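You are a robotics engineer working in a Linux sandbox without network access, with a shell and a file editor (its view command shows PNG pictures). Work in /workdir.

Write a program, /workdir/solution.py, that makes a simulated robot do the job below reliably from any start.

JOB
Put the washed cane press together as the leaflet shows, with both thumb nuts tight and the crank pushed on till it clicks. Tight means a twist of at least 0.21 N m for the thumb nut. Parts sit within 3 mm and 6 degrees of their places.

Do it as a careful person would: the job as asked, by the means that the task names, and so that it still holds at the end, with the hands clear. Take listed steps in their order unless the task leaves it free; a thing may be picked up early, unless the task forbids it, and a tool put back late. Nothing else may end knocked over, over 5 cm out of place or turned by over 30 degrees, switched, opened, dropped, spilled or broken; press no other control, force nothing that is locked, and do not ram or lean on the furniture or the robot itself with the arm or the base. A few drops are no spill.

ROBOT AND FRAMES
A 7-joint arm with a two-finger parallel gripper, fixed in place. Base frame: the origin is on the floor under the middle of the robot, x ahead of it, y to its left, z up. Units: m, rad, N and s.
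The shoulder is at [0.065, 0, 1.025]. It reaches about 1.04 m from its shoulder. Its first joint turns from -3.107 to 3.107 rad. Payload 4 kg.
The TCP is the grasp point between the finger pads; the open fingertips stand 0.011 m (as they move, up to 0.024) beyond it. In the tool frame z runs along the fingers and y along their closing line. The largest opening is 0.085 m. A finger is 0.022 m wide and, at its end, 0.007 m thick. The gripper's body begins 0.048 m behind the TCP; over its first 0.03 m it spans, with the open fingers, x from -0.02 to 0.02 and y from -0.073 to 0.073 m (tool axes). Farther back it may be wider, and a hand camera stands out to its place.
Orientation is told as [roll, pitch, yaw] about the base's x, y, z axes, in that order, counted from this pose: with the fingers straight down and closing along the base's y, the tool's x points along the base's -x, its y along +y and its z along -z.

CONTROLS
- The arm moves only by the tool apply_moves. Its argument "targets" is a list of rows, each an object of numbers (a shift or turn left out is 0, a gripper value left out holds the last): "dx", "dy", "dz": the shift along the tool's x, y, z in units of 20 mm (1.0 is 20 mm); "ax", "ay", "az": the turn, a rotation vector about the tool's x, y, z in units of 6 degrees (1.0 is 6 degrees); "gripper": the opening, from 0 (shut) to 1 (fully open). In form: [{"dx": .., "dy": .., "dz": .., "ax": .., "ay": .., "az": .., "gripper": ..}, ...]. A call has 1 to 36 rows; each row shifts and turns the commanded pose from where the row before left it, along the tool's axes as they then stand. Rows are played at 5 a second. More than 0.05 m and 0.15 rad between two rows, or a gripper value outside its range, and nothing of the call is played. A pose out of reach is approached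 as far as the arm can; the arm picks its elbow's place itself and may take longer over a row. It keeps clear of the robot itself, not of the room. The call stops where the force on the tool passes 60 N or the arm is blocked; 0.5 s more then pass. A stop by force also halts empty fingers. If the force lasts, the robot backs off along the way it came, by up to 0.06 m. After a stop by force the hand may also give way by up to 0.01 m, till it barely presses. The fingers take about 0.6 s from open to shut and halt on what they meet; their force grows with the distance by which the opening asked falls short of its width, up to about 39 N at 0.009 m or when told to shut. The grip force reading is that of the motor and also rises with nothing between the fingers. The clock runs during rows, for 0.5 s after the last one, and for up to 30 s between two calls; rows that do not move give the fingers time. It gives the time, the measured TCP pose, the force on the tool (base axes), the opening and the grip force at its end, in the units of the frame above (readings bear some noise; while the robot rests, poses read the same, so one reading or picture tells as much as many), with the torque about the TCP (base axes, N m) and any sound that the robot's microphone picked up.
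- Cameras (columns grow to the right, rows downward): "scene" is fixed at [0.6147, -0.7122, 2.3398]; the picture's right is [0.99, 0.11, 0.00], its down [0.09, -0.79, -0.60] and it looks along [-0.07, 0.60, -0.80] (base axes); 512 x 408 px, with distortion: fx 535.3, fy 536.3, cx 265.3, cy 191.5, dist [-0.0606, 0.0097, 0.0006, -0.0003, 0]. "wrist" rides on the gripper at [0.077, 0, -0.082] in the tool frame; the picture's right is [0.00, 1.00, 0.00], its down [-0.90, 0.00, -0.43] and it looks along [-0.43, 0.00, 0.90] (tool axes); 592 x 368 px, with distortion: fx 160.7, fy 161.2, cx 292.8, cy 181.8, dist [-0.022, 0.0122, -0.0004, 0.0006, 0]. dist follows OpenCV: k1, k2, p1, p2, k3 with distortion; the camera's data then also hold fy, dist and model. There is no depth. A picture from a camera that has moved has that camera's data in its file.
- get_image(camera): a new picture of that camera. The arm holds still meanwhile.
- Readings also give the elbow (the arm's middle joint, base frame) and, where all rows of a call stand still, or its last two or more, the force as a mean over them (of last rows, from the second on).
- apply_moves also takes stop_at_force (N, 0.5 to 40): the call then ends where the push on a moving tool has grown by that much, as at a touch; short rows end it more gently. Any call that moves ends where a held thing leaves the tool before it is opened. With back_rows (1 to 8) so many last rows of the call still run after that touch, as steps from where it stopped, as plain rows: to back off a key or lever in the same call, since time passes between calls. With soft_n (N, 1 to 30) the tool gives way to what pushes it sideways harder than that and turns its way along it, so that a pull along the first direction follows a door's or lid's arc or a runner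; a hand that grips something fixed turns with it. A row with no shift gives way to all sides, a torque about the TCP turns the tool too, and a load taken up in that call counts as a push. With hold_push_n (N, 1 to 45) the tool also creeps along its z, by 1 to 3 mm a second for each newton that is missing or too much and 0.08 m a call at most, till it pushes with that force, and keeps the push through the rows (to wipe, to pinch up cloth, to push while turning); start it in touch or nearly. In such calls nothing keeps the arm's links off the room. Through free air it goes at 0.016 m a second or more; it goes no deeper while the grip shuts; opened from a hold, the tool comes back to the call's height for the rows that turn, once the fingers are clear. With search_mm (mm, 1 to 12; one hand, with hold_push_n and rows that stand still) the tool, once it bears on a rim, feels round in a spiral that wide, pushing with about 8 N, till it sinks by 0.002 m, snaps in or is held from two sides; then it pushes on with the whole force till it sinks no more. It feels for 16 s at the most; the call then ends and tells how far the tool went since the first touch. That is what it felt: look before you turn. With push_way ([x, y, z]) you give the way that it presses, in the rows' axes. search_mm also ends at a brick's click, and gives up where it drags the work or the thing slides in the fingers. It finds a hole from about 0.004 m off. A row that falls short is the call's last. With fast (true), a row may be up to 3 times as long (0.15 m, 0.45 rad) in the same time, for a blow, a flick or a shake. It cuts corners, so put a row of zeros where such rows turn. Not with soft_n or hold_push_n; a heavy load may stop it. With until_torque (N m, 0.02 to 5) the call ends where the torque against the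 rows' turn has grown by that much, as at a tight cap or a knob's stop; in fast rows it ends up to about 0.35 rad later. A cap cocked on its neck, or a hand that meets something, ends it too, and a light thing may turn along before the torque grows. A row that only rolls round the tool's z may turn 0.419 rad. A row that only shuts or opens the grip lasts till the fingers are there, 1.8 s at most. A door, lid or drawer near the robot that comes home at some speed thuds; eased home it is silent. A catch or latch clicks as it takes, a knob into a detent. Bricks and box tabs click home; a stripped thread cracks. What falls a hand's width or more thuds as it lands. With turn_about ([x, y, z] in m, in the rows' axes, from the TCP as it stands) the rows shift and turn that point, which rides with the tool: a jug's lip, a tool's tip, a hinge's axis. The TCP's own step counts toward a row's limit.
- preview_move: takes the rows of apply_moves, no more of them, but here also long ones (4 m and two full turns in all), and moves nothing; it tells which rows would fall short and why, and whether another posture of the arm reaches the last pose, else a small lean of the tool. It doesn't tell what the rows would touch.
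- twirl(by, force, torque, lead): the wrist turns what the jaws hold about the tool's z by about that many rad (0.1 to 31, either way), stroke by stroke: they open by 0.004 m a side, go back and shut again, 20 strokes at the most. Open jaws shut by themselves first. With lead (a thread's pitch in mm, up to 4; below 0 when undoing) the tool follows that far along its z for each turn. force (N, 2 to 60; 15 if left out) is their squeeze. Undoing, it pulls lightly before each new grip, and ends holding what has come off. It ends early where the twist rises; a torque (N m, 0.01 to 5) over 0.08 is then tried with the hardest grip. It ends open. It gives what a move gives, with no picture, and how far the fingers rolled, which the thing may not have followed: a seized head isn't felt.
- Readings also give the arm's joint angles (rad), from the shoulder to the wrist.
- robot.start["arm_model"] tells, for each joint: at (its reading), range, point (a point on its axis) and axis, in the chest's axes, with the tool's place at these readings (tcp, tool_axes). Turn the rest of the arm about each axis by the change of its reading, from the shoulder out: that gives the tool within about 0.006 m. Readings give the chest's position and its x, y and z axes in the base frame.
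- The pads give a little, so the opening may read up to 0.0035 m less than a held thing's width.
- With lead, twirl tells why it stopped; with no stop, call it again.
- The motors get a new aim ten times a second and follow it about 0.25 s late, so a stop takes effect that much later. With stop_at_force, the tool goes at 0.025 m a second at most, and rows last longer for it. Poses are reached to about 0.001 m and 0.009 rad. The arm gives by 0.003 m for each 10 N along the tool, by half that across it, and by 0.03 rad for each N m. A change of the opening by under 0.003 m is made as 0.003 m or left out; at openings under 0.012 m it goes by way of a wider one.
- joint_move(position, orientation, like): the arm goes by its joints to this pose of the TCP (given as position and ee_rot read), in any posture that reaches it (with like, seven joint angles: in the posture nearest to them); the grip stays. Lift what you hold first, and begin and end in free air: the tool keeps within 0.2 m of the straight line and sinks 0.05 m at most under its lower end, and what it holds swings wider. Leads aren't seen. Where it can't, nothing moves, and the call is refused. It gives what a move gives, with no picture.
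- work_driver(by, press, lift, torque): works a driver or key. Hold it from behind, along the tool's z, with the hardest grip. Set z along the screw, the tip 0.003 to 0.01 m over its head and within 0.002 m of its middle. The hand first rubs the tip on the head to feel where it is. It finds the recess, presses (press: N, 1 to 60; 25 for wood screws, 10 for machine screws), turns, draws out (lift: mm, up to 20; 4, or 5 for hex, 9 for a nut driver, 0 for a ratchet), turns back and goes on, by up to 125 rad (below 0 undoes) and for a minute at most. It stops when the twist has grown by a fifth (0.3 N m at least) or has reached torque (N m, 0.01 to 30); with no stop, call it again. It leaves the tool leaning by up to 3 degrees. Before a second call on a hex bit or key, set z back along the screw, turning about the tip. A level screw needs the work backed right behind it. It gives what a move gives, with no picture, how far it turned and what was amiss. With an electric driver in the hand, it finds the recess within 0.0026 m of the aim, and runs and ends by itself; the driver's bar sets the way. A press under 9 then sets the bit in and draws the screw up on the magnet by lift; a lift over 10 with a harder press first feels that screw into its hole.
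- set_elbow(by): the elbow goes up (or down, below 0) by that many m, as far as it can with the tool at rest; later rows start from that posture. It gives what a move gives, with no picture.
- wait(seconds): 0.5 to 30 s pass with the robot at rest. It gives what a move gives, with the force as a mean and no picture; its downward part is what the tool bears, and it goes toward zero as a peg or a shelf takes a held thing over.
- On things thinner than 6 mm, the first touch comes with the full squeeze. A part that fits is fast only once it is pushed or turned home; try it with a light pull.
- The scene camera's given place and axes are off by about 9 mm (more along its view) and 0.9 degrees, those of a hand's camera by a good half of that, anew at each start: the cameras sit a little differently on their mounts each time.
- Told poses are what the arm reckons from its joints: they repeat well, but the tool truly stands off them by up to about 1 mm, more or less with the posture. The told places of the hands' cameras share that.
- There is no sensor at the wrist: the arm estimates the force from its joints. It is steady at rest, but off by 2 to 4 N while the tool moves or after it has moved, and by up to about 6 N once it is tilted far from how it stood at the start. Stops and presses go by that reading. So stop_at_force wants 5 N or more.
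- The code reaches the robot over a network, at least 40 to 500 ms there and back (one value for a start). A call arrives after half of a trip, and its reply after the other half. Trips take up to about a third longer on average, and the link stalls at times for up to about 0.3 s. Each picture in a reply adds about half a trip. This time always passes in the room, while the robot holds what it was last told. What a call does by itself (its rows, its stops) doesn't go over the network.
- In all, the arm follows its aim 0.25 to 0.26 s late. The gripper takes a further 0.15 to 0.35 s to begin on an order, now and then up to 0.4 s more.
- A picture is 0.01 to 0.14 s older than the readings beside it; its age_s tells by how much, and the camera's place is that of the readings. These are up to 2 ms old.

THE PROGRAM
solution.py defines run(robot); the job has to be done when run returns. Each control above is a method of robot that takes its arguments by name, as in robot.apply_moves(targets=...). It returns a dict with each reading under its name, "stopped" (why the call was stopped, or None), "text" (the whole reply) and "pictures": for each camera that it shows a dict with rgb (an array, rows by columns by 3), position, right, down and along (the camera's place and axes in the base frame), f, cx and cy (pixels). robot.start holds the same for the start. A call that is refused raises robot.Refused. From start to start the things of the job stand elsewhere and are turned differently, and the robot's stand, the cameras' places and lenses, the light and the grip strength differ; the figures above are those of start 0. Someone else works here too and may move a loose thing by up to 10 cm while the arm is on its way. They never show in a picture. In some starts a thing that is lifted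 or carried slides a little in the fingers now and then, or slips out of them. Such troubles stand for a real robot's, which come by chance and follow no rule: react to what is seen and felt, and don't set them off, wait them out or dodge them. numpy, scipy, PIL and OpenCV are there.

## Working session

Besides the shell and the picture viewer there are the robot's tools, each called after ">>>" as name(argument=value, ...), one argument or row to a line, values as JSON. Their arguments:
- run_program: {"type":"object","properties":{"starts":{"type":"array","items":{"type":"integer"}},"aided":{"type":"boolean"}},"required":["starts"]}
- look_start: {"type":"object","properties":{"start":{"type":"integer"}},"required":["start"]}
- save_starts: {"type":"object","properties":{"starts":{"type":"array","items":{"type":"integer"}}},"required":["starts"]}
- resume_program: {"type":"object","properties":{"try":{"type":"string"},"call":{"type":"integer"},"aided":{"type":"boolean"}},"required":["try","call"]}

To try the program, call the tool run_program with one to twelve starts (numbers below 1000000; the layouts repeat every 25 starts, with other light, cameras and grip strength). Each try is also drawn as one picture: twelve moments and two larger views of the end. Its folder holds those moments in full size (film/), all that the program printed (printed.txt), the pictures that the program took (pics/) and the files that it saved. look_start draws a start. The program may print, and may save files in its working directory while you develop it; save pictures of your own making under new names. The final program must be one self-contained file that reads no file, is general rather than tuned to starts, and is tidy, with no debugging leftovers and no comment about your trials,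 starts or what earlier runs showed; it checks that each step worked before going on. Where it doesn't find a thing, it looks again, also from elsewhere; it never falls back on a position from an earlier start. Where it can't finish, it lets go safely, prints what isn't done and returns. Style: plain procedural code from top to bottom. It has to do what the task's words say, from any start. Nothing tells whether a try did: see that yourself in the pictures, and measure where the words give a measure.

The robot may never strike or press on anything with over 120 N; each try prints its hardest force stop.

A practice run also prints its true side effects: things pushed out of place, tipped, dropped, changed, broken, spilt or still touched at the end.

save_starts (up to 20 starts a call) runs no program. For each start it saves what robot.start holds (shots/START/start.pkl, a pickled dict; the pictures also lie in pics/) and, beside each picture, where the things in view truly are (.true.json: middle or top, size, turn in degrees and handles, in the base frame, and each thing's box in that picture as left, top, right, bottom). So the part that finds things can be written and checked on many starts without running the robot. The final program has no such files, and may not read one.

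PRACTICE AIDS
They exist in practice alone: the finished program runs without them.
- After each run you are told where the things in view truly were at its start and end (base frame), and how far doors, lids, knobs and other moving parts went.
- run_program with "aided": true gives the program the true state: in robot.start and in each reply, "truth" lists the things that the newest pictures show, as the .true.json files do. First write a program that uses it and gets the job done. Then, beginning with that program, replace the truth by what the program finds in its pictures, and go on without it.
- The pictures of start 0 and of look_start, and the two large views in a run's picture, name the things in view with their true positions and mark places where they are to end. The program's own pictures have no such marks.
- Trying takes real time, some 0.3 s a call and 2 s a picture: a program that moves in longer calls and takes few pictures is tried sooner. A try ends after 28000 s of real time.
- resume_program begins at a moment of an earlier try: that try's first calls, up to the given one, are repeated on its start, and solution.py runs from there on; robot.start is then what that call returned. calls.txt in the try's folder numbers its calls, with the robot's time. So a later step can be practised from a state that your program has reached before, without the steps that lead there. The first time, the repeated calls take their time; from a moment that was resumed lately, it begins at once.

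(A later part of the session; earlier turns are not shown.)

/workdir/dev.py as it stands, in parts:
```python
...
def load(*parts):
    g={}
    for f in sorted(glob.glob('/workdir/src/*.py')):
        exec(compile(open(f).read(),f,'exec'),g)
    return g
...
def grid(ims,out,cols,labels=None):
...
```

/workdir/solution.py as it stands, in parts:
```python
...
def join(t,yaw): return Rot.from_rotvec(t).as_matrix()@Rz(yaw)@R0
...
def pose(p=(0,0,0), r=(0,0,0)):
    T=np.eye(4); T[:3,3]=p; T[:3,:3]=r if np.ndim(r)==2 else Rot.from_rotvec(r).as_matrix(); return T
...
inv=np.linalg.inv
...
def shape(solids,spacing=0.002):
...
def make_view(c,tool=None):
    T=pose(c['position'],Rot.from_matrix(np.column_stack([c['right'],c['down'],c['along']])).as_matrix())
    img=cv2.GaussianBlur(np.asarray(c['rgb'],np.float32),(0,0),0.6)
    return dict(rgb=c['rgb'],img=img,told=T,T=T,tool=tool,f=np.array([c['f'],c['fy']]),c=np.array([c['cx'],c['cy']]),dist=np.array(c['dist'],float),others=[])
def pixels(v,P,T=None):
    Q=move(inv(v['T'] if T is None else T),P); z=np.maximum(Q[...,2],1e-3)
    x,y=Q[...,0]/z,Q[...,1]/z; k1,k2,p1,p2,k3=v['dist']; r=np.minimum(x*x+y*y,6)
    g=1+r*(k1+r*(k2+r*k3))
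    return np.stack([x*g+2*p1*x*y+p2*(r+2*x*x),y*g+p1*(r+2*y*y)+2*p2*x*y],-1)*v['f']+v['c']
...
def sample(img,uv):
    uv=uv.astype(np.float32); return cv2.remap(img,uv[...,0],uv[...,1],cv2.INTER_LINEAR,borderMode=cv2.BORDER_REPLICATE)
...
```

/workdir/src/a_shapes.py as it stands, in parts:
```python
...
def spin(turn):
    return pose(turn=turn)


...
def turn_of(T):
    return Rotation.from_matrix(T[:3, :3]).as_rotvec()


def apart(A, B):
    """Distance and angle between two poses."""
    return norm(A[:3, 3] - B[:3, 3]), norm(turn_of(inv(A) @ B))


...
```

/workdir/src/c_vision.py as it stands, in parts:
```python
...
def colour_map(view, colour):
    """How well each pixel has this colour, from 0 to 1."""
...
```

```bash
cd /workdir; cat src/b_hand.py src/c_vision.py; cat ex3.py
```

```text
# ---------------------------------------------------------------- the hand (tool axes, mm)

FULL_OPEN = 0.085


def tip_of(opening):
    """How far the fingertips stand beyond the TCP; they swing on links."""
    return np.sqrt(0.0571 ** 2 - (opening / 2 - 0.0049) ** 2) - 0.0325


def hand_solids(opening):
    half, tip = opening / 2 / MM, tip_of(opening) / MM
    solids = []
    for s in (1, -1):
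        solids.append(box(-11, 11, s * half, s * (half + 7.5), tip - 38, tip))
        solids.append([(x, s * y, z) for x in (-11, 11) for y, z in
                       ((half + 7, tip - 6), (half + 12, tip - 12), (half + 15, tip - 38), (half + 7, tip - 38))])
        solids.append([(x, s * y, z) for x in (-19.5, 19.5) for y, z in
                       ((half + 2, tip - 39), (half + 14, tip - 37), (half + 31, tip - 58), (half / 3 + 59, -78),
                        (45, -100), (8, -100), (8, -82), (half + 2, tip - 48))])
    return solids + [box(-31, 31, -38, 38, -100, -68), lathe(2, [(-145, 39), (-88, 39)], sides=12)]


def pad_model(opening):
    """The edges of the two finger pads that show clearly in the hand camera."""
    half, tip = opening / 2 / MM, tip_of(opening) / MM
    model = make_model([box(-11, 11, s * (half + 1.2), s * (half + 7.6), tip - 37.5, tip) for s in (1, -1)]
                       + [box(-11, 10.6, s * half, s * (half + 1.2), tip - 37.5, tip) for s in (1, -1)], 1)
    x, y, z = model.points.T / MM
    clear = np.where(np.abs(y) > half + 1.1, x > 10.9, (np.abs(y) < half + 0.1) & (x < 10.4) & (z > tip - 37))
    for field in ("points", "along", "normals", "length", "sharp"):
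        setattr(model, field, getattr(model, field)[clear])
    return model


# ---------------------------------------------------------------- pictures

OPPONENT = np.array([[0.58, 0.58, 0.58], [1.4, -1.4, 0], [0.8, 0.8, -1.6]], np.float32)


def make_view(picture, tool=None, opening=None):
    """A picture with its camera's data; tool and opening are given for the hand camera."""
    axes = Rotation.from_matrix(np.column_stack([picture["right"], picture["down"], picture["along"]]))
    told = pose(picture["position"], axes.as_matrix())
    rgb = cv2.GaussianBlur(np.asarray(picture["rgb"], np.float32), (0, 0), 0.6)
    view = SimpleNamespace(rgb=rgb, told=told, camera=told, tool=tool, opening=opening, hand=[],
                           focal=np.array([picture["f"], picture.get("fy", picture["f"])]),
                           centre=np.array([picture["cx"], picture["cy"]]),
                           dist=np.array(picture.get("dist", np.zeros(5)), float))
    if tool is not None:
        view.camera = told @ W.mount
        view.hand = [(make_model(hand_solids(opening), 50), tool)]
    grey = W.grey if tool is not None and W.grey is not None else table_grey(rgb)
    view.balanced = rgb / grey
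    view.contrast = (view.balanced * 150) @ OPPONENT.T
    view.colours = {}
    return view


def table_grey(rgb):
    """The colour of the grey table: the middle of the picture's dull, fairly bright pixels."""
    spots = rgb[::3, ::3].reshape(-1, 3) + 1
    spots = spots[spots.min(1) > 0.8 * np.median(spots.min(1))]
    grey = np.median(spots, axis=0)
    for _ in range(3):
        tint = np.ptp(spots / grey, axis=1) / (spots / grey).mean(1)
        grey = np.median(spots[tint <= np.median(tint)], axis=0)
    return grey.astype(np.float32)


def ramp(value, low, high):
    return np.clip((value - low) / (high - low), 0, 1)


def colour_map(view, colour):
    """How well each pixel has this colour, from 0 to 1."""
    if colour not in view.colours:
        r, g, b = np.moveaxis(view.balanced, 2, 0) + 0.03
        top, low = np.maximum(np.maximum(r, g), b), np.minimum(np.minimum(r, g), b)
        strength = (top - low) / top
        hue = (g - b) / np.maximum(r - b, 0.02)
        warm = ramp(strength, 0.2, 0.35) * ramp(r / top, 0.9, 0.98)
        view.colours[colour] = {
            "green": lambda: ramp(g / np.maximum(r, b), 1.08, 1.2),
            "red": lambda: warm * ramp(hue, 0.24, 0.14) * ramp(r / g, 1.4, 1.7),
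            "brown": lambda: warm * ramp(hue, 0.08, 0.16) * ramp(hue, 0.5, 0.4),
            "wood": lambda: warm * ramp(hue, 0.33, 0.43) * ramp(hue, 0.72, 0.62),
            "brass": lambda: warm * ramp(hue, 0.5, 0.6) * ramp(strength, 0.42, 0.58),
            "black": lambda: ramp(top, 0.68, 0.5) * ramp(strength, 0.35, 0.2),
            "steel": lambda: ramp(top, 0.35, 0.55) * ramp(strength, 0.3, 0.18),
        }[colour]().astype(np.float32)
    return view.colours[colour]


def pixels(view, points, camera=None):
    seen = carry(inv(view.camera if camera is None else camera), points)
    depth = np.maximum(seen[..., 2], 1e-3)
    x, y = seen[..., 0] / depth, seen[..., 1] / depth
    k1, k2, p1, p2, k3 = view.dist
    r = np.minimum(x * x + y * y, 6)
    gain = 1 + r * (k1 + r * (k2 + r * k3))
    return np.stack([x * gain + 2 * p1 * x * y + p2 * (r + 2 * x * x),
                     y * gain + p1 * (r + 2 * y * y) + 2 * p2 * x * y], -1) * view.focal + view.centre


def sample(image, spots):
    spots = np.clip(spots, -1e4, 1e4).astype(np.float32)
    return cv2.remap(image, spots[..., 0], spots[..., 1], cv2.INTER_LINEAR, borderMode=cv2.BORDER_REPLICATE)


def in_sight(view, points, blockers):
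    """Which points lie inside the picture with neither the hand nor a blocker in front of them."""
    spots = pixels(view, points)
    shown = ((spots > 3) & (spots < np.array(view.rgb.shape[1::-1]) - 4)).all(1)
    shown &= (points - view.camera[:3, 3]) @ view.camera[:3, 2] > 0.01
    for model, T in view.hand + list(blockers):
        if shown.any():
            back = inv(T)
            shown[shown] = ~is_hidden(model, carry(back, view.camera[:3, 3]), carry(back, points[shown]))
    return shown


def outline(view, model, T, blockers=()):
    """The edge points that show: in model axes, in the picture, their normals there, and their weights."""
    eye = carry(inv(T), view.camera[:3, 3])
    facing = (model.normals * (eye - model.points)[:, None]).sum(2) > 0
    shown = np.flatnonzero((facing[:, 0] != facing[:, 1]) | (facing[:, 0] & model.sharp))
    shown = shown[in_sight(view, carry(T, model.points[shown]), [(model, T), *blockers])]
    points = model.points[shown]
    spots = pixels(view, carry(T, points))
    run = pixels(view, carry(T, points + model.along[shown] * model.length[shown, None])) - spots
    size = norm(run, axis=1) + 1e-9
    return points, spots, run[:, ::-1] * [1, -1] / size[:, None], np.minimum(size, 4)


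def edges_near(view, spots, normals, reach):
    """For each spot the offset along its normal to the likeliest edge, and that edge's clearness."""
    steps = np.arange(-np.ceil(2 * reach) - 2, np.ceil(2 * reach) + 3) / 2
    line = spots[:, None] + steps[:, None] * normals[:, None]
    along = (normals[:, ::-1] * [1, -1])[:, None]
    profile = sum(sample(view.contrast, line + k * along) for k in (-1.2, 0, 1.2)) / 3
    slope = norm(profile[:, 2:] - profile[:, :-2], axis=2)
    left, mid, right = slope[:, :-2], slope[:, 1:-1], slope[:, 2:]
    peak = (mid >= left) & (mid > right)
    offset = np.where(peak, steps[2:-2] + 0.25 * (left - right) / np.minimum(left - 2 * mid + right, -1e-6), 0)
    clear = peak * mid ** 2 / (mid ** 2 + 80)
    best = (np.sqrt(mid) * clear * np.exp(-2 * (offset / reach) ** 2)).argmax(1)
    rows = np.arange(len(spots))
    return offset[rows, best], clear[rows, best]


def fit_edges(sights_at, slack, reaches):
    """Least squares of model edges on picture edges.

    sights_at(x) lists (view, camera pose, model, model pose, blockers) for the unknowns x, which start at zero
    and are expected to stay within about slack. Returns x.
    """
    x = np.zeros(len(slack))
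    free = np.flatnonzero(slack)
    stiffness = 1 / np.square(np.asarray(slack)[free])
    for reach in reaches:
        marks = []
        for view, camera, model, T, blockers in sights_at(x):
            view.camera = camera
            points, spots, normals, weights = outline(view, model, T, blockers)
            offsets, clear = edges_near(view, spots, normals, reach) if len(points) else (weights, weights)
            marks.append((points, spots + normals * offsets[:, None], normals, weights * clear))

        def misses(at):
            return np.concatenate([((pixels(view, carry(T, points), camera) - spots) * normals).sum(1)
                                   for (view, camera, _, T, _), (points, spots, normals, _) in zip(sights_at(at), marks)])

        miss = misses(x)
        slopes = np.column_stack([(misses(x + 1e-5 * np.eye(len(x))[k]) - miss) / 1e-5 for k in free])
        weights = np.concatenate([mark[3] for mark in marks]) / 4
        step = np.zeros(len(free))
        for _ in range(5):
            trust = slopes.T * (weights / (1 + ((miss + slopes @ step) / (0.25 * reach)) ** 2))
            step = -np.linalg.solve(trust @ slopes + np.diag(stiffness), trust @ miss + stiffness * x[free])
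        x[free] += step
    return x


def edge_support(views, model, T, blockers=()):
    """The share of the outline that lies on an edge in the pictures, and the outline's length in pixels."""
    found = total = 0
    for view in views:
        points, spots, normals, weights = outline(view, model, T, blockers)
        if len(points):
            offsets, clear = edges_near(view, spots, normals, 2.5)
            found += (weights * clear * np.exp(-offsets ** 2)).sum()
            total += weights.sum()
    return found / max(total, 20), total


def refine(views, model, T, slack, blockers=(), reaches=(3, 2, 1.5, 1.5), axes=np.eye(3)):
    """The pose near T that fits best. slack: expected shifts and turns along and about the given axes."""
    about = carry(T, model.middle)

    def moved(x):
        return nudged(T, np.concatenate([axes @ x[:3], axes @ x[3:]]), about)

    def sights_at(x):
        at = moved(x)
        return [(view, view.camera, model, at, blockers) for view in views]

    return moved(fit_edges(sights_at, slack, reaches))


def edge_field(contrast, blur):
    """Edge directions as doubled angles, so that both sides of a line count alike and clutter cancels."""
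    smooth = cv2.GaussianBlur(contrast, (0, 0), blur)
    gx, gy = (cv2.Sobel(smooth, cv2.CV_32F, *order) * blur / 4 for order in ((1, 0), (0, 1)))
    xx, yy, xy = (gx * gx).sum(2), (gy * gy).sum(2), (gx * gy).sum(2)
    return np.dstack([xx - yy, 2 * xy]) / (xx + yy + 60)[..., None]


def slide(views, model, T, shifts, blockers=()):
    """How well the outline would lie on edges after each of these small shifts."""
    score, total = np.zeros(len(shifts)), 0
    for view in views:
        points, _, normals, weights = outline(view, model, T, blockers)
        if len(points):
            if not hasattr(view, "field"):
                view.field = edge_field(view.contrast, 0.7)
            some = slice(None, None, 1 + len(points) // 120)
            doubled = np.column_stack([normals[:, 0] ** 2 - normals[:, 1] ** 2, 2 * normals[:, 0] * normals[:, 1]])
            field = sample(view.field, pixels(view, carry(T, points[some]) + shifts[:, None]))
            score += (field * doubled[some]).sum(2) @ weights[some] * weights.sum() / weights[some].sum()
            total += weights.sum()
    return score / max(total, 20)


def shift_grid(span, step, first=X, second=Y):
    steps = np.arange(-round(span / step), round(span / step) + 1) * step
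    return np.array([a * first + b * second for a, b in product(steps, steps)])
SH=np.array([0.06,0,1.025]);UP,FO,HA=0.4208,0.3143,0.3095
def ik(T):
    w=T[:3,3]-HA*T[:3,2]-SH;r=np.hypot(w[0],w[1])-.005;d=np.hypot(r,w[2])
    if not .26<d<.725: return None
    q1=np.arctan2(w[1],w[0]);q4=np.arccos((d*d-UP**2-FO**2)/(2*UP*FO))
    q2=np.arctan2(r,w[2])-np.arctan2(FO*np.sin(q4),UP+FO*np.cos(q4))
    M=Rot.from_euler('ZY',[q1,q2+q4]).as_matrix().T@T[:3,:3]@np.diag([-1,-1,1])
    a,b,c=Rot.from_matrix(M).as_euler('ZYZ')
    q=np.array([q1,q2,0,q4,-a,b,-c])
    return q if abs(b)<1.95 and abs(c)<2.95 else None
def jm(robot,T):
    q=ik(T);t=S.r['t']
    S.r=robot.joint_move(position=[float(a) for a in T[:3,3]],orientation=rpy_of(T[:3,:3]),like=[float(a) for a in q])
    print('jm',round(S.r['t']-t,1),q.round(2),S.r['joint angles'],(np.array(S.r['position'])-T[:3,3]).round(4),S.r['stopped'])
def run(robot):
    S.r=robot.start
    T={}
    for t in robot.start['truth']: T.setdefault(t['name'],[]).append(t)
    c=robot.start['pictures']['scene'];g=c['rgb'].astype(float);m=((g[...,1]>1.25*g[...,0])&(g[...,1]>1.15*g[...,2])).astype(np.uint8)
    n,lab,st,ce=cv2.connectedComponentsWithStats(m);k=1+st[1:,4].argmax();F=on_z(c,[ce[k]],0.80)[0];print(F)
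    log=[]
    def shot(tag):
        r=robot.get_image(camera='wrist'); log.append((tag,r['pictures']['wrist'],S.r['position'],S.r['ee_rot'],r.get('truth')));print(r['text'],list(r)) if len(log)==1 else 0
    def up(z=1.06):
        p=np.array(S.r['position']);p[2]=max(p[2],z);go(robot,p,rot_of(S.r))
    def visit(p,R,tag):
        H=pose([p[0],p[1],1.06],R)
        if ik(pose(p,R)) is None or ik(H) is None: return False
        up();jm(robot,H);go(robot,p,R);S.r=robot.wait(seconds=0.5);shot(tag);return True
    az=azim(F)
    for j,tl in ((-2.7,0),(-1.8,.3),(-.9,-.2),(0,0),(.9,-.3),(1.8,.3),(2.7,-.4),(-2.7,-.5),(-1.5,-.5),(1.5,-.5)):
        R=join(np.zeros(3),az+np.pi+j)@Rot.from_rotvec([0,tl,0]).as_matrix()
        visit(np.array([F[0],F[1],1.02])-R[:,2]*[.1,.1,0],R,'frame')
    others=[np.array(t['centre']) for ts in T.values() for t in ts]
    for name in T:
        for t in T[name]:
            C=np.array(t['centre']);cnt=0
            for k,a in enumerate(np.radians(t['yaw'])+np.arange(8)*np.pi/4):
                d=np.array([np.cos(a),np.sin(a),0])
                R=join(np.cross([0,0,-1.],-d)*0.7,a+np.pi)
                p=C+d*(0.015+max(t['size'][:2])/2);p[2]=0.795 if t['foot_top_z'][1]<0.78 else 0.81
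                if 'roller' in name: continue
                if min(np.linalg.norm((p+d*s-F)[:2]) for s in (0,.1,.2,.3))<0.16: continue
                if any(np.linalg.norm((p+d*s-o)[:2])<0.09 for s in (0,.05,.1) for o in others if np.linalg.norm(o-C)>0.01 and o[2]>0.76): continue
                if name in('thumb nut','juice pan') and cnt>=2: break
                cnt+=visit(p,R,name)
    up()
    pickle.dump(log,open('log.pkl','wb'))
```

```bash
cd /workdir; cat base0.py; cat t6.py; cat t5.py; python -c "
import json;print(json.dumps(json.load(open('shots/0/pics/000_scene.true.json')),indent=0)[:5000].replace('\n',' '))"; ls runs
```

```text
import numpy as np, cv2, pickle, json
from scipy.spatial.transform import Rotation as Rot
R0=np.diag([-1.,1.,-1.])
def rot_of(r): return Rot.from_euler('xyz',r['ee_rot']).as_matrix()@R0
def rpy_of(R): return [float(a) for a in Rot.from_matrix(R@R0).as_euler('xyz')]
def Rz(a): return Rot.from_rotvec([0,0,a]).as_matrix()
def unit(v): v=np.array(v,float); return v/np.linalg.norm(v)
def rows_between(p0,Ra,p1,Rb,step=0.045,turn=0.14,grip=None):
    rv=Rot.from_matrix(Ra.T@Rb).as_rotvec()
    n=max(1,int(np.ceil(max(np.linalg.norm(p1-p0)/step,np.linalg.norm(rv)/turn))))
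    rows=[];R=Ra
    for i in range(n):
        d=R.T@(p1-p0)/n/0.02; a=rv/n/np.radians(6)
        row=dict(dx=d[0],dy=d[1],dz=d[2],ax=a[0],ay=a[1],az=a[2])
        if grip is not None: row['gripper']=grip
        rows.append({k:float(v) for k,v in row.items()})
        R=R@Rot.from_rotvec(rv/n).as_matrix()
    return rows
class S: pass
def go(robot,p,R,**kw):
    p=np.array(p,float)
    grip=kw.pop('grip',None); step=kw.pop('step',0.045)
    rows=rows_between(np.array(S.r['position']),rot_of(S.r),p,R,step=step,grip=grip)
    for i in range(0,len(rows),36):
        S.r=robot.apply_moves(targets=rows[i:i+36],**kw)
        if S.r['stopped']: print('STOP',S.r['stopped']); break
    return S.r
CAM=np.array([0.077,0,-0.082]); CAM_ALONG=unit([-0.4288,0,0.9034])
def cam_pose(campos,along,right):
    along=unit(along); right=unit(right-along*np.dot(right,along)); down=np.cross(along,right)
    Rc=np.column_stack([[0,1,0],np.cross(CAM_ALONG,[0,1,0]),CAM_ALONG])
    R=np.column_stack([right,down,along])@Rc.T
    return np.array(campos)-R@CAM,R
def ray(c,uv):
    K=np.array([[c['f'],0,c['cx']],[0,c['fy'],c['cy']],[0,0,1.]])
    n=cv2.undistortPoints(np.array(uv,float).reshape(-1,1,2),K,np.array(c['dist'],float)).reshape(-1,2)
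    return n[:,:1]*np.array(c['right'])+n[:,1:]*np.array(c['down'])+np.array(c['along'])
def on_z(c,uv,z):
    d=ray(c,uv); p=np.array(c['position'])
    return p+d*((z-p[2])/d[:,2:])
def proj(c,P):
    P=np.array(P,float).reshape(-1,3)-np.array(c['position'])
    Q=np.column_stack([P@np.array(c['right']),P@np.array(c['down']),P@np.array(c['along'])])
    K=np.array([[c['f'],0,c['cx']],[0,c['fy'],c['cy']],[0,0,1.]])
    return cv2.projectPoints(Q,np.zeros(3),np.zeros(3),K,np.array(c['dist'],float))[0].reshape(-1,2)
def wrap(a): return (a+np.pi)%(2*np.pi)-np.pi
def azim(p): return np.arctan2(p[1],p[0]-0.06)
def split(R):
    z=R[:,2]; ax=np.cross([0,0,-1.],z); s=np.linalg.norm(ax)
    t=ax/s*np.arctan2(s,-z[2]) if s>1e-9 else np.zeros(3)
    U=Rot.from_rotvec(-t).as_matrix()@R@R0
    return t,np.arctan2(U[1,0],U[0,0])
def join(t,yaw): return Rot.from_rotvec(t).as_matrix()@Rz(yaw)@R0
def rows_through(poses,grip=None):
    rows=[]
    for (pa,Ra),(pb,Rb) in zip(poses,poses[1:]): rows+=rows_between(pa,Ra,pb,Rb,grip=grip)
    return rows
def swing(robot,p1,R1,grip=None):
    p0=np.array(S.r['position']);Ra=rot_of(S.r);p1=np.array(p1,float)
    t0,y0=split(Ra);t1,y1=split(R1)
    a0,a1=azim(p0),azim(p1);r0=np.hypot(p0[0]-.06,p0[1]);r1=np.hypot(p1[0]-.06,p1[1])
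    j0=wrap(y0-a0-np.pi);j7=S.r['joint angles'][6]
    if abs(j0-j7)>np.pi: j0+=2*np.pi*np.sign(j7)
    j1=wrap(y1-a1-np.pi)
    n=max(1,int(np.ceil(max(np.linalg.norm(p1-p0)/0.04,(abs(j1+a1-j0-a0)+np.linalg.norm(t1-t0))/0.135))))
    poses=[]
    for s in np.linspace(0,1,n+1):
        a=a0+(a1-a0)*s;r=r0+(r1-r0)*s
        poses.append((np.array([.06+r*np.cos(a),r*np.sin(a),p0[2]+(p1[2]-p0[2])*s]),join(t0+(t1-t0)*s,a+np.pi+j0+(j1-j0)*s)))
    rows=rows_through(poses,grip)
    for i in range(0,len(rows),36):
        S.r=robot.apply_moves(targets=rows[i:i+36])
        if S.r['stopped']: print('STOP',S.r['stopped']); break
def reach(p,R): return np.linalg.norm(np.array(p)-0.3095*R[:,2]-[0.062,0,1.025])
from dev import *
W.mount=np.eye(4);W.grey=None
out={};ims=[]
for s in range(25):
    d=pickle.load(open(f'shots/{s}/start.pkl','rb'));v=make_view(d['pictures']['scene'])
    g=np.mgrid[0.2:0.9:.005,-.6:.7:.005].transpose(1,2,0)
    sc=sum(cv2.blur(sample(colour_map(v,'green'),pixels(v,np.dstack([g,np.full(g.shape[:2],z)]))),(25,25)) for z in(.75,.8,.85,.9))
    p=g[np.unravel_index(sc.argmax(),sc.shape)];m=MODELS['frame'];best=(0,);sh=shift_grid(.07,.005)
    for a in np.radians(np.arange(-180,0,5)):
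        T=pose([*p,.74],a*Z);c=slide([v],m,T,sh);best=max(best,(c.max(),a,c.argmax()))
    T=pose(sh[best[2]]+[*p,.74],best[1]*Z);T=refine([v],m,T,[.01,.01,.02,0,0,.05]);T=refine([v],m,T,[.01,.01,.02,0,0,.05])
    out[s]=T;az=np.degrees(np.arctan2(T[1,3],T[0,3]-.06))
    print(s,T[:3,3].round(3),'r %.2f az %.0f back %.0f'%(np.hypot(T[1,3],T[0,3]-.06),az,np.degrees(turn_of(T)[2])+90),'%.2f %.2f'%(best[0],edge_support([v],m,T)[0]))
pickle.dump(out,open('frames_scene.pkl','wb'))
rel={}
for s,T in out.items():
    for t in truth(s): rel.setdefault(t['name'],[]).append([*carry(inv(T),t['centre'])[:2],(t['yaw']-np.degrees(turn_of(T)[2])+180)%360-180])
for k,v in rel.items(): print(k,np.min(v,0).round(2),np.max(v,0).round(2))
from t2 import *
import fitlib
for s in range(0,25,6):
    d=pickle.load(open(f'shots/{s}/start.pkl','rb'));c=d['pictures']['wrist'];print(c['f'],c['fy'],c['cx'],c['cy'],c['dist'])
cal=pickle.load(open('cal.pkl','rb'))
def fing(d): return [np.array([(x,s*y,z) for x in(-d['x'],d['x']) for y,z in((d['y'],d['z0']),(d['y'],d['z1']),(d['y']+d['t'],d['z1']),(d['y']+d['t'],d['z0']))]) for s in(1,-1)]
Df=dict(x=.011,y=.0427,z0=-.0265,z1=.011,t=.0075)
FM=shape(fing(Df),.001)
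from scipy.optimize import least_squares
D.update(top=.198,sb=.108,st=.2245,chz=.005)
M=shape(frame(D))
for s,(run,xc) in cal.items():
    L=pickle.load(open(f'runs/{run}/log.pkl','rb'));V=[mk(l) for l in L]
    views=[v for v,l in zip(V,L) if l[0] in('frame','side')]
    f0,c0,d0=views[0]['f'].copy(),views[0]['c'].copy(),views[0]['dist'].copy()
    v=dict(V[0]);v['img']=np.median([u['img'] for u in V],0).astype(np.float32);v['others']=[]
    # finger-only camera fit
    best=(0,)
    for o in [(a,b,c) for a in(-.003,0,.003) for b in(-.003,0,.003) for c in(-.004,0,.004)]:
        def b(x): return [(FM,v['tool'],None)],pose(x[:3],x[3:])
        x,sd,rms=solve(b,list(xc[3:6]+o)+list(xc[6:9]),[v],[.01]*3+[1e-4]*3,(6,5,4,3,3,2,2));v['T']=v['told']@b(x)[1]
        sc=support(FM,v['tool'],v,.6);best=max(best,(sc[0]/sc[1],list(x),rms))
    print(s,'frame cal',xc[3:9].round(4),'finger cal',np.round(best[1],4),best[0],best[2])
    # intrinsics free
    for free in (0,1):
      def b(x):
        for u in views: u['f']=f0*(1+x[12]);u['c']=c0+x[13:15]*160;u['dist']=d0+[x[15],0,0,0,0]
        return [(M,pose([x[0],x[1],x[9]],[x[10],x[11],x[2]]),None)],pose(x[3:6],x[6:9])
      x,sd,rms=solve(b,list(xc)+[0]*4,views,[1,1,1]+[.01]*3+[.02]*3+[.01,.01,.01]+[.05 if free else 1e-6]*4,(3,3,3,3,2,2,2,2,2,1.5,1.5))
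      print('   ',x.round(4),'%.3f'%rms)
{ "time_s": 0.0, "things": [ { "name": "juice pan", "centre": [ 0.111, 0.568, 0.756 ], "size": [ 0.093, 0.17, 0.032 ], "yaw": 135.0, "tilt": 0, "foot_top_z": [ 0.74, 0.772 ], "box": [ 146, 155, 198, 195 ] }, { "name": "pulp strainer", "centre": [ 0.457, 0.532, 0.766 ], "size": [ 0.085, 0.05, 0.052 ], "yaw": 12.0, "tilt": 0, "foot_top_z": [ 0.74, 0.792 ], "handles": [ [ 0.457, 0.532, 0.782 ] ], "box": [ 249, 183, 267, 198 ] }, { "name": "drive roller", "centre": [ 0.697, 0.284, 0.773 ], "size": [ 0.048, 0.048, 0.163 ], "yaw": 107.0, "tilt": 90, "foot_top_z": [ 0.749, 0.797 ], "box": [ 303, 233, 341, 266 ] }, { "name": "bearing block", "centre": [ 0.556, 0.507, 0.758 ], "size": [ 0.023, 0.028, 0.037 ], "yaw": -104.0, "tilt": 0, "foot_top_z": [ 0.74, 0.777 ], "box": [ 282, 192, 291, 203 ] }, { "name": "bearing block", "centre": [ 0.391, 0.239, 0.758 ], "size": [ 0.023, 0.028, 0.037 ], "yaw": 133.0, "tilt": 0, "foot_top_z": [ 0.74, 0.777 ], "box": [ 226, 248, 237, 262 ] }, { "name": "pressure roller", "centre": [ 0.748, 0.364, 0.773 ], "size": [ 0.048, 0.048, 0.136 ], "yaw": 58.0, "tilt": 90, "foot_top_z": [ 0.749, 0.797 ], "box": [ 322, 218, 354, 245 ] }, { "name": "top yoke", "centre": [ 0.485, 0.722, 0.767 ], "size": [ 0.14, 0.084, 0.055 ], "yaw": 95.0, "tilt": 0, "foot_top_z": [ 0.74, 0.794 ], "handles": [ [ 0.485, 0.722, 0.784 ] ], "box": [ 263, 138, 284, 167 ] }, { "name": "thumb nut", "centre": [ 0.377, 0.475, 0.749 ], "size": [ 0.032, 0.032, 0.018 ], "yaw": 8.0, "tilt": 0, "foot_top_z": [ 0.74, 0.758 ], "box": [ 233, 197, 242, 205 ] }, { "name": "thumb nut", "centre": [ 0.287, 0.471, 0.749 ], "size": [ 0.032, 0.032, 0.018 ], "yaw": 112.0, "tilt": 0, "foot_top_z": [ 0.74, 0.758 ], "box": [ 209, 195, 218, 204 ] }, { "name": "press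 crank", "centre": [ 0.638, 0.154, 0.753 ], "size": [ 0.108, 0.026, 0.098 ], "yaw": 22.0, "tilt": 90, "foot_top_z": [ 0.74, 0.766 ], "handles": [ [ 0.682, 0.155, 0.753 ] ], "box": [ 282, 273, 322, 296 ] } ] }
002_start1
004_start0
005_start2
006_start18
007_start18
007_start23
```

View /workdir/start0/pics/000_scene.png

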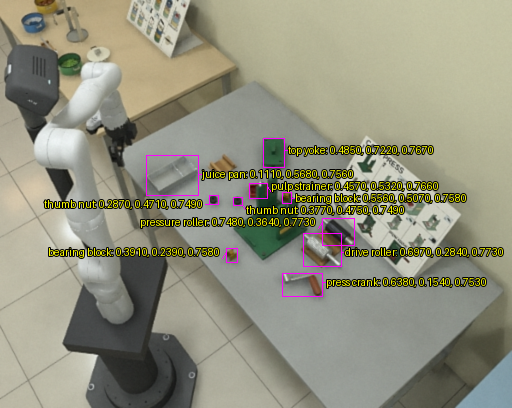

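View /workdir/start0/pics/000_wrist.png

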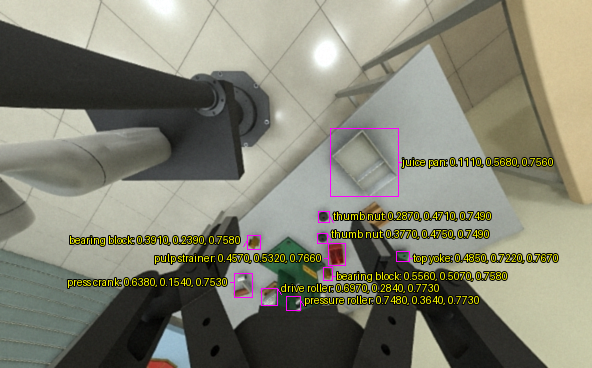

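```bash
cd /workdir; cat > t7.py <<'E'
from dev import *
ims=[]
for s in range(12):
    d=pickle.load(open(f'shots/{s}/start.pkl','rb'));ims.append(d['pictures']['scene']['rgb'])
grid(ims,'v/g1.png',4,list(range(12)))
for s in range(25):
    d=pickle.load(open(f'shots/{s}/start.pkl','rb'));print(s,d['position'],d['ee_rot'],d['joint angles'],d['chest position'])
print(list(d)); print(d['arm_model']); print(d['text'])
E
python t7.py
```

```text
0 [0.0485, 0.3733, 1.0861] [0.0, 0.0, -0.002] [1.578, 0.15, -0.023, 1.566, 0.003, 1.426, 1.538] [0.0001, -0.0, 1.0248]
1 [0.0338, 0.3747, 1.1815] [0.0, 0.0, 0.0] [1.637, 0.155, 0.002, 1.253, 0.0, 1.731, 1.504] [0.0001, 0.0001, 1.0248]
2 [0.3828, 0.2543, 1.1531] [0.001, -0.002, 0.0] [0.576, 0.239, -0.12, 1.243, 0.028, 1.66, 2.45] [0.0001, -0.0001, 1.0249]
3 [0.2847, 0.3285, 1.1231] [0.0, 0.0, 0.0] [0.986, 0.199, 0.024, 1.386, -0.005, 1.557, 2.18] [0.0, -0.0, 1.0247]
4 [0.3381, 0.165, 1.1316] [0.0, 0.0, 0.0] [0.346, 0.028, -0.192, 1.557, 0.005, 1.559, 2.604] [0.0001, 0.0, 1.0246]
5 [0.0653, 0.3702, 1.1604] [0.0, 0.0, 0.0] [1.548, 0.136, -0.005, 1.346, 0.0, 1.66, 1.588] [-0.0001, -0.0002, 1.0248]
6 [0.0968, 0.3637, 1.1839] [0.002, 0.0, 0.0] [1.529, 0.129, 0.075, 1.278, -0.01, 1.735, 1.686] [-0.0001, 0.0001, 1.0248]
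7 [0.0755, 0.3682, 1.0942] [-0.002, 0.0, 0.004] [1.513, 0.136, -0.014, 1.557, 0.002, 1.45, 1.618] [-0.0, 0.0001, 1.0248]
8 [0.071, 0.3696, 1.1517] [0.002, 0.0, 0.0] [1.548, 0.131, 0.012, 1.377, -0.002, 1.63, 1.606] [-0.0, -0.0, 1.0248]
9 [0.0553, 0.3718, 1.1311] [0.0, -0.002, 0.002] [1.567, 0.138, -0.016, 1.436, 0.003, 1.567, 1.56] [0.0, -0.0, 1.0249]
10 [0.1076, 0.3606, 1.1] [-0.002, -0.002, 0.0] [1.436, 0.122, 0.0, 1.553, 0.002, 1.466, 1.705] [-0.0, -0.0001, 1.0249]
11 [0.2625, 0.2695, 1.1739] [0.002, 0.0, 0.0] [1.0, 0.058, 0.086, 1.391, -0.007, 1.693, 2.227] [0.0001, 0.0, 1.0248]
12 [0.215, 0.3094, 1.1548] [0.0, 0.0, -0.002] [1.072, 0.079, -0.037, 1.429, 0.003, 1.635, 2.033] [0.0001, 0.0, 1.0249]
13 [0.4547, 0.2982, 1.0873] [0.002, -0.002, 0.0] [0.548, 0.45, -0.169, 1.15, 0.073, 1.545, 2.44] [-0.0, 0.0001, 1.0248]
14 [0.1738, 0.3332, 1.1853] [0.0, 0.0, 0.0] [1.302, 0.098, 0.075, 1.309, -0.009, 1.735, 1.913] [0.0001, 0.0001, 1.0248]
15 [0.4172, 0.1936, 1.1863] [0.002, 0.0, 0.0] [0.23, 0.258, -0.384, 1.127, 0.098, 1.772, 2.557] [0.0001, 0.0001, 1.0248]
16 [0.2002, 0.4085, 1.0864] [-0.002, 0.002, -0.002] [1.239, 0.29, 0.003, 1.382, -0.002, 1.471, 1.904] [0.0, -0.0002, 1.0246]
17 [0.3593, 0.1119, 1.1554] [0.002, -0.002, 0.002] [2.054, -0.265, 1.367, 1.524, 0.26, 1.669, 2.475] [0.0002, 0.0001, 1.0248]
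18 [0.2589, -0.2729, 1.1458] [0.002, 0.0, 0.002] [-0.939, 0.058, 0.007, 1.48, -0.002, 1.606, -2.194] [0.0001, 0.0001, 1.0246]
19 [0.447, -0.0008, 1.1245] [0.0, -0.004, 0.002] [2.164, -0.597, 1.449, 1.445, 0.604, 1.742, 2.52] [0.0, 0.0001, 1.0248]
20 [0.364, -0.0979, 1.1642] [-0.002, 0.0, 0.0] [-0.18, 0.01, 0.136, 1.471, 0.0, 1.66, -2.826] [-0.0001, 0.0001, 1.0247]
21 [0.4814, 0.0586, 1.0987] [0.0, 0.002, -0.004] [-0.586, 0.52, -1.243, 1.344, 0.49, 1.611, 2.548] [-0.0, -0.0, 1.0248]
22 [0.3505, 0.297, 1.1567] [0.0, 0.0, 0.002] [0.792, 0.248, 0.0, 1.216, 0.0, 1.677, 2.349] [-0.0001, 0.0, 1.0247]
23 [0.3675, 0.0819, 1.1375] [0.0, 0.0, 0.0] [2.063, -0.41, 1.283, 1.585, 0.394, 1.67, 2.379] [0.0001, 0.0, 1.0248]
24 [0.3218, 0.2891, 1.1455] [0.0, 0.0, -0.002] [0.864, 0.18, 0.042, 1.339, -0.007, 1.623, 2.316] [0.0, 0.0001, 1.0249]
['stopped', 'text', 't', 'position', 'ee_rot', 'force', 'wrist_torque', 'opening', 'grasp_force', 'joint angles', 'elbow', 'chest position', 'chest axes', 'pictures', 'arm_model']
{'at': [0.86376, 0.18029, 0.04136, 1.33832, -0.0075, 1.62298, 2.31605], 'range': [[-3.05433, 3.05433], [-2.19911, 2.19911], [-3.05433, 3.05433], [0.03491, 2.53073], [-3.05433, 3.05433], [-2.04204, 2.04204], [-3.05433, 3.05433]], 'point': [[0.06, 0.0, -0.1284], [0.0641, -0.0035, 0.0], [0.0934, 0.0211, 0.207], [0.1133, 0.0541, 0.4139], [0.2501, 0.2111, 0.4247], [0.3218, 0.2888, 0.4303], [0.3217, 0.289, 0.2628]], 'axis': [[0.0, 0.0, 1.0], [-0.7603, 0.6495, 0.0], [-0.1165, -0.1364, -0.9838], [-0.7333, 0.6799, -0.0074], [-0.6787, -0.7326, -0.0523], [-0.7336, 0.6796, 0.0002], [0.0, -0.0003, 1.0]], 'slides': [False, False, False, False, False, False, False], 'tcp': [0.3217, 0.289, 0.1208], 'tool_axes': [[-1.0, 0.0019, 0.0], [0.0019, 1.0, 0.0003], [0.0, 0.0003, -1.0]]}
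t: 0.0
position: [0.3218, 0.2891, 1.1455]
ee_rot: [0.0, 0.0, -0.002]
force: [0.0, 0.0, 0.0]
wrist_torque: [0.0, 0.0, 0.0]
opening: 0.0852
grasp_force: 0.0
joint angles: [0.864, 0.18, 0.042, 1.339, -0.007, 1.623, 2.316]
elbow: [0.113, 0.054, 1.4388]
chest position: [0.0, 0.0001, 1.0249]
chest axes: [[1.0, -0.0002, 0.0], [0.0002, 1.0, 0.0], [0.0, 0.0, 1.0]]
```

View /workdir/v/g1.png

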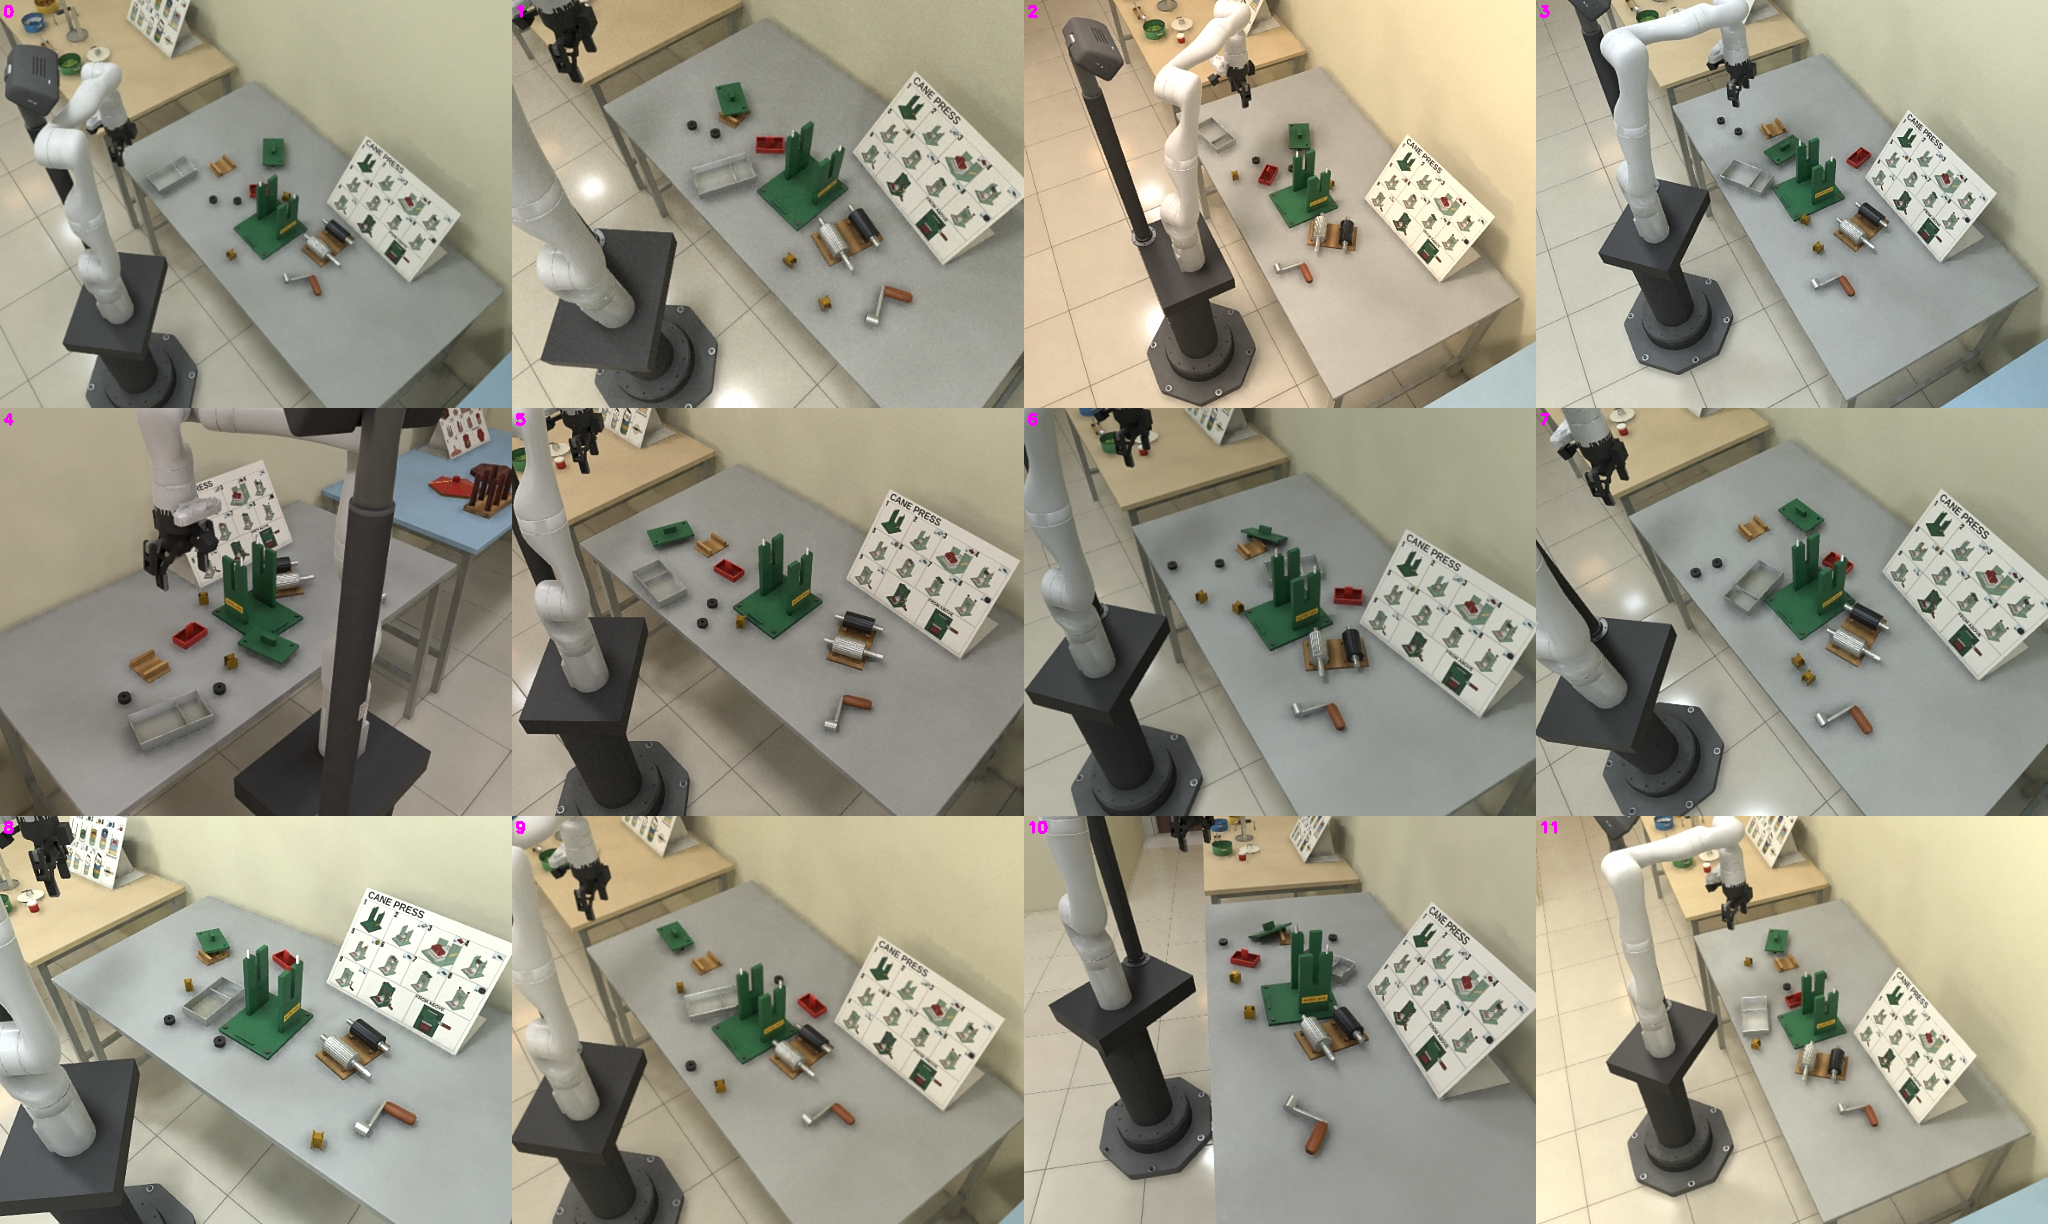

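```bash
cd /workdir; cat > src/d_arm.py <<'E'


# ---------------------------------------------------------------- the arm

SHOULDER = np.array([0.06, 0, 1.025])
UPPER_ARM, FOREARM, WRIST, LONGEST = 0.4208, 0.3143, 0.3095, 0.728
DOWN = np.diag([-1.0, 1, -1])
FLIP = np.diag([-1.0, -1, 1])


def bearing(place):
    return np.arctan2(place[1] - SHOULDER[1], place[0] - SHOULDER[0])


def heading(angle):
    return np.array([np.cos(angle), np.sin(angle), 0])


def upright(place, yaw):
    """The tool pointing down, with its camera on the side that yaw points to."""
    return pose(place, Rotation.from_rotvec((yaw + PI) * Z).as_matrix() @ DOWN)


def posture(T):
    """Joint angles that reach T with the elbow straight up, or None."""
    wrist = T[:3, 3] - WRIST * T[:3, 2] - SHOULDER
    out = np.hypot(wrist[0], wrist[1]) - 0.005
    span = np.hypot(out, wrist[2])
    if not 0.26 < span < LONGEST or out < 0.14:
        return None
    swing = np.arctan2(wrist[1], wrist[0])
    elbow = np.arccos((span ** 2 - UPPER_ARM ** 2 - FOREARM ** 2) / (2 * UPPER_ARM * FOREARM))
    lift = np.arctan2(out, wrist[2]) - np.arctan2(FOREARM * np.sin(elbow), UPPER_ARM + FOREARM * np.cos(elbow))
    rest = Rotation.from_euler("ZY", [swing, lift + elbow]).as_matrix().T @ T[:3, :3] @ FLIP
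    twist, bend, roll = np.arctan2(rest[1, 2], rest[0, 2]), np.arccos(np.clip(rest[2, 2], -1, 1)), np.arctan2(rest[2, 1], -rest[2, 0])
    if not 0.25 < bend < 1.97 or abs(twist) > 1.7 or abs(roll) > 2.95:
        return None
    return np.array([swing, lift, 0, elbow, -twist, bend, -roll])


def tool_at(joints):
    T = pose(SHOULDER, joints[0] * Z) @ pose(0.005 * X, joints[1] * Y) @ pose(UPPER_ARM * Z, -joints[2] * Z)
    T = T @ spin(joints[3] * Y) @ pose(FOREARM * Z, -joints[4] * Z) @ spin(joints[5] * Y)
    return T @ pose(WRIST * Z, -joints[6] * Z) @ spin(FLIP)


def within_reach(T):
    """T, drawn toward the shoulder's axis as far as the arm's length asks."""
    wrist = T[:3, 3] - WRIST * T[:3, 2] - SHOULDER
    excess = np.hypot(wrist[0], wrist[1]) - np.sqrt(max((LONGEST - 0.002) ** 2 - wrist[2] ** 2, 0.04)) - 0.005
    return pose(-max(excess, 0) * heading(np.arctan2(wrist[1], wrist[0]))) @ T


def note(reply):
    W.reply = reply
    W.tool = pose(reply["position"], Rotation.from_euler("xyz", reply["ee_rot"]).as_matrix() @ DOWN)
    W.opening = reply["opening"]
    return reply


def between(A, B, share):
    return pose(A[:3, 3] + share * (B[:3, 3] - A[:3, 3]), A[:3, :3]) @ spin(share * turn_of(inv(A) @ B))


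def line(A, B, step, turn=0.12):
    """Evenly spaced poses after A, up to B."""
    distance, angle = apart(A, B)
    count = int(np.ceil(max(distance / step, angle / turn, 1)))
    return [between(A, B, (k + 1) / count) for k in range(count)]


def play(poses, **options):
    """Moves the tool through the poses; tells whether it got to the end."""
    rows = []
    for A, B in zip([W.tool] + poses, poses):
        step = inv(A) @ B
        values = [*step[:3, 3] / 0.02, *turn_of(step) / np.radians(6)]
        rows.append(dict(zip(("dx", "dy", "dz", "ax", "ay", "az"), map(float, values))))
    for k in range(0, len(rows), 36):
        if note(W.robot.apply_moves(targets=rows[k:k + 36], **options))["stopped"]:
            return False
    return True


def go(*goals, step=0.03, **options):
    """Straight lines through the goals."""
    return play([T for A, B in zip((W.tool,) + goals, goals) for T in line(A, B, step)], **options)


def set_fingers(opening):
    rows = [{"gripper": float(np.clip(opening / FULL_OPEN, 0, 1))}] + [{"dz": 0.0}] * 3
    return note(W.robot.apply_moves(targets=rows))


def swing_to(T):
    angles = Rotation.from_matrix(T[:3, :3] @ DOWN).as_euler("xyz")
    note(W.robot.joint_move(position=T[:3, 3].tolist(), orientation=angles.tolist(), like=posture(T).tolist()))
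E
cat > build.py <<'E'
import sys,glob
# build.py [extra files]: solution.py = src/*.py + extras
out=''.join(open(f).read() for f in sorted(glob.glob('/workdir/src/*.py')))
for f in sys.argv[1:]: out+='\n\n'+open(f).read()
open('/workdir/solution.py','w').write(out)
E
cat > ex4.py <<'E'
import pickle
def snap(tag):
    note(W.robot.wait(seconds=0.5))
    r=W.robot.get_image(camera='wrist');W.log.append((tag,r['pictures']['wrist'],W.tool,W.opening,r.get('truth'),W.reply['joint angles']))
def run(robot):
    W.robot=robot;note(robot.start);W.mount=np.eye(4);W.grey=None;W.log=[]
    v=make_view(robot.start['pictures']['scene'])
    g=np.mgrid[0.2:0.9:.005,-.6:.7:.005].transpose(1,2,0)
    sc=sum(cv2.blur(sample(colour_map(v,'green'),pixels(v,np.dstack([g,np.full(g.shape[:2],z)]))),(25,25)) for z in(.75,.8,.85,.9))
    p=g[np.unravel_index(sc.argmax(),sc.shape)];az=bearing(p)
    C=within_reach(upright([*p,1.04],az))
    for j in (0,1.35,2.7,-1.35,-2.7):
        T=C@spin(j*Z);t=W.reply['t']
        swing_to(T);snap('cal');print(round(W.reply['t']-t,1),posture(T).round(3),W.reply['joint angles'],np.round(apart(T,W.tool),4),np.round(apart(tool_at(W.reply['joint angles']),W.tool),4))
    swing_to(C)
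    for w in (0.06,0.035,0.015,0.0):
        set_fingers(w);snap('pad');print(w,W.opening,W.reply['grasp_force'],W.reply['t'])
    set_fingers(.085)
    A=W.tool
    for k,d in enumerate([(.001,0,0),(.001,0,0),(.0005,0,0),(.0005,0,0),(0,.0005,0),(0,.0005,0),(0,0,-.0005),(0,0,-.0005),(0,0,0),(0,0,0),(0,0,0),(0,-.03,0),(0,0,.03),(-.03,0,0),(0,0,0),(0,0,0)]):
        B=W.tool;go(pose(d)@B);print(d,((W.tool-B)[:3,3]*1000).round(1),((W.tool-A)[:3,3]*1000).round(1),turn_of(inv(A)@W.tool).round(3),W.reply['force'],W.reply['t'])
    note(robot.wait(seconds=1));print(((W.tool-A)[:3,3]*1000).round(1),W.reply['text'])
    pickle.dump(W.log,open('log.pkl','wb'))
E
python build.py ex4.py; python -c "
from dev import *
for k in range(3):
    T=upright([.4,.2,1.],k)@spin([.2*k,-.2,0]);print(posture(T),apart(T,tool_at(posture(T))))
import pickle
L=pickle.load(open('runs/007_start18/log.pkl','rb'))
print({k:v for k,v in L[3][1].items() if k!='rgb'},L[3][2:4])
for l in L[:12]:
    W.mount=np.eye(4);W.grey=None;v=make_view(l[1]);T=pose(l[2],Rotation.from_euler('xyz',l[3]).as_matrix()@DOWN);M=inv(T)@v.told;print((M[:3,3]*1000).round(2),turn_of(M).round(4))
"
```

```text
[ 0.46216387  0.36663007  0.          1.57706034 -0.09037622  1.37816309
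 -0.43682928] (np.float64(7.850462293418876e-17), np.float64(3.920597548379705e-17))
[ 0.47526047  0.43571624  0.          1.49019491 -0.07222552  1.48965891
  0.54052352] (np.float64(2.220446049250313e-16), np.float64(3.041701640405455e-16))
[0.62247595 0.55118817 0.         1.35826977 0.11627601 1.66445371
 1.3629609 ] (np.float64(5.551115123125783e-17), np.float64(2.461981782229602e-16))
{'position': array([ 0.5923, -0.2335,  1.1022]), 'right': array([-0.4038, -0.9149, -0.    ]), 'down': array([-0.8258,  0.3644,  0.4304]), 'along': array([-0.3937,  0.1739, -0.9027]), 'f': 160.7, 'cx': 292.8, 'cy': 181.8, 'fy': 161.2, 'dist': array([-0.022 ,  0.0122, -0.0004,  0.0006,  0.    ]), 'model': 'radial', 'age_s': 0.085} ([0.5197, -0.2026, 1.0202], [0.0, 0.0, 2.724])
[ 74.85  -0.22 -82.  ] [-0.351  -0.3491  1.5424]
[ 75.58  -1.85 -82.45] [-0.3494 -0.3492  1.5415]
[ 77.09  -2.07 -82.24] [-0.3468 -0.3489  1.542 ]
[ 78.89  -1.2  -82.  ] [-0.3491 -0.3485  1.5406]
[ 78.52   0.6  -82.59] [-0.3495 -0.3474  1.5422]
[ 77.54   1.86 -82.05] [-0.3484 -0.3474  1.5422]
[ 75.5    2.06 -81.53] [-0.3484 -0.3482  1.5432]
[ 74.81   0.13 -80.88] [-0.3485 -0.3487  1.543 ]
[ 76.19  -2.04 -81.58] [-0.3501 -0.3496  1.541 ]
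[ 77.71   1.69 -82.59] [-0.3495 -0.3483  1.5427]
[ 75.21  -1.32 -80.94] [-0.3481 -0.3498  1.5417]
[ 76.41   2.09 -81.9 ] [-0.35   -0.3471  1.543 ]
```

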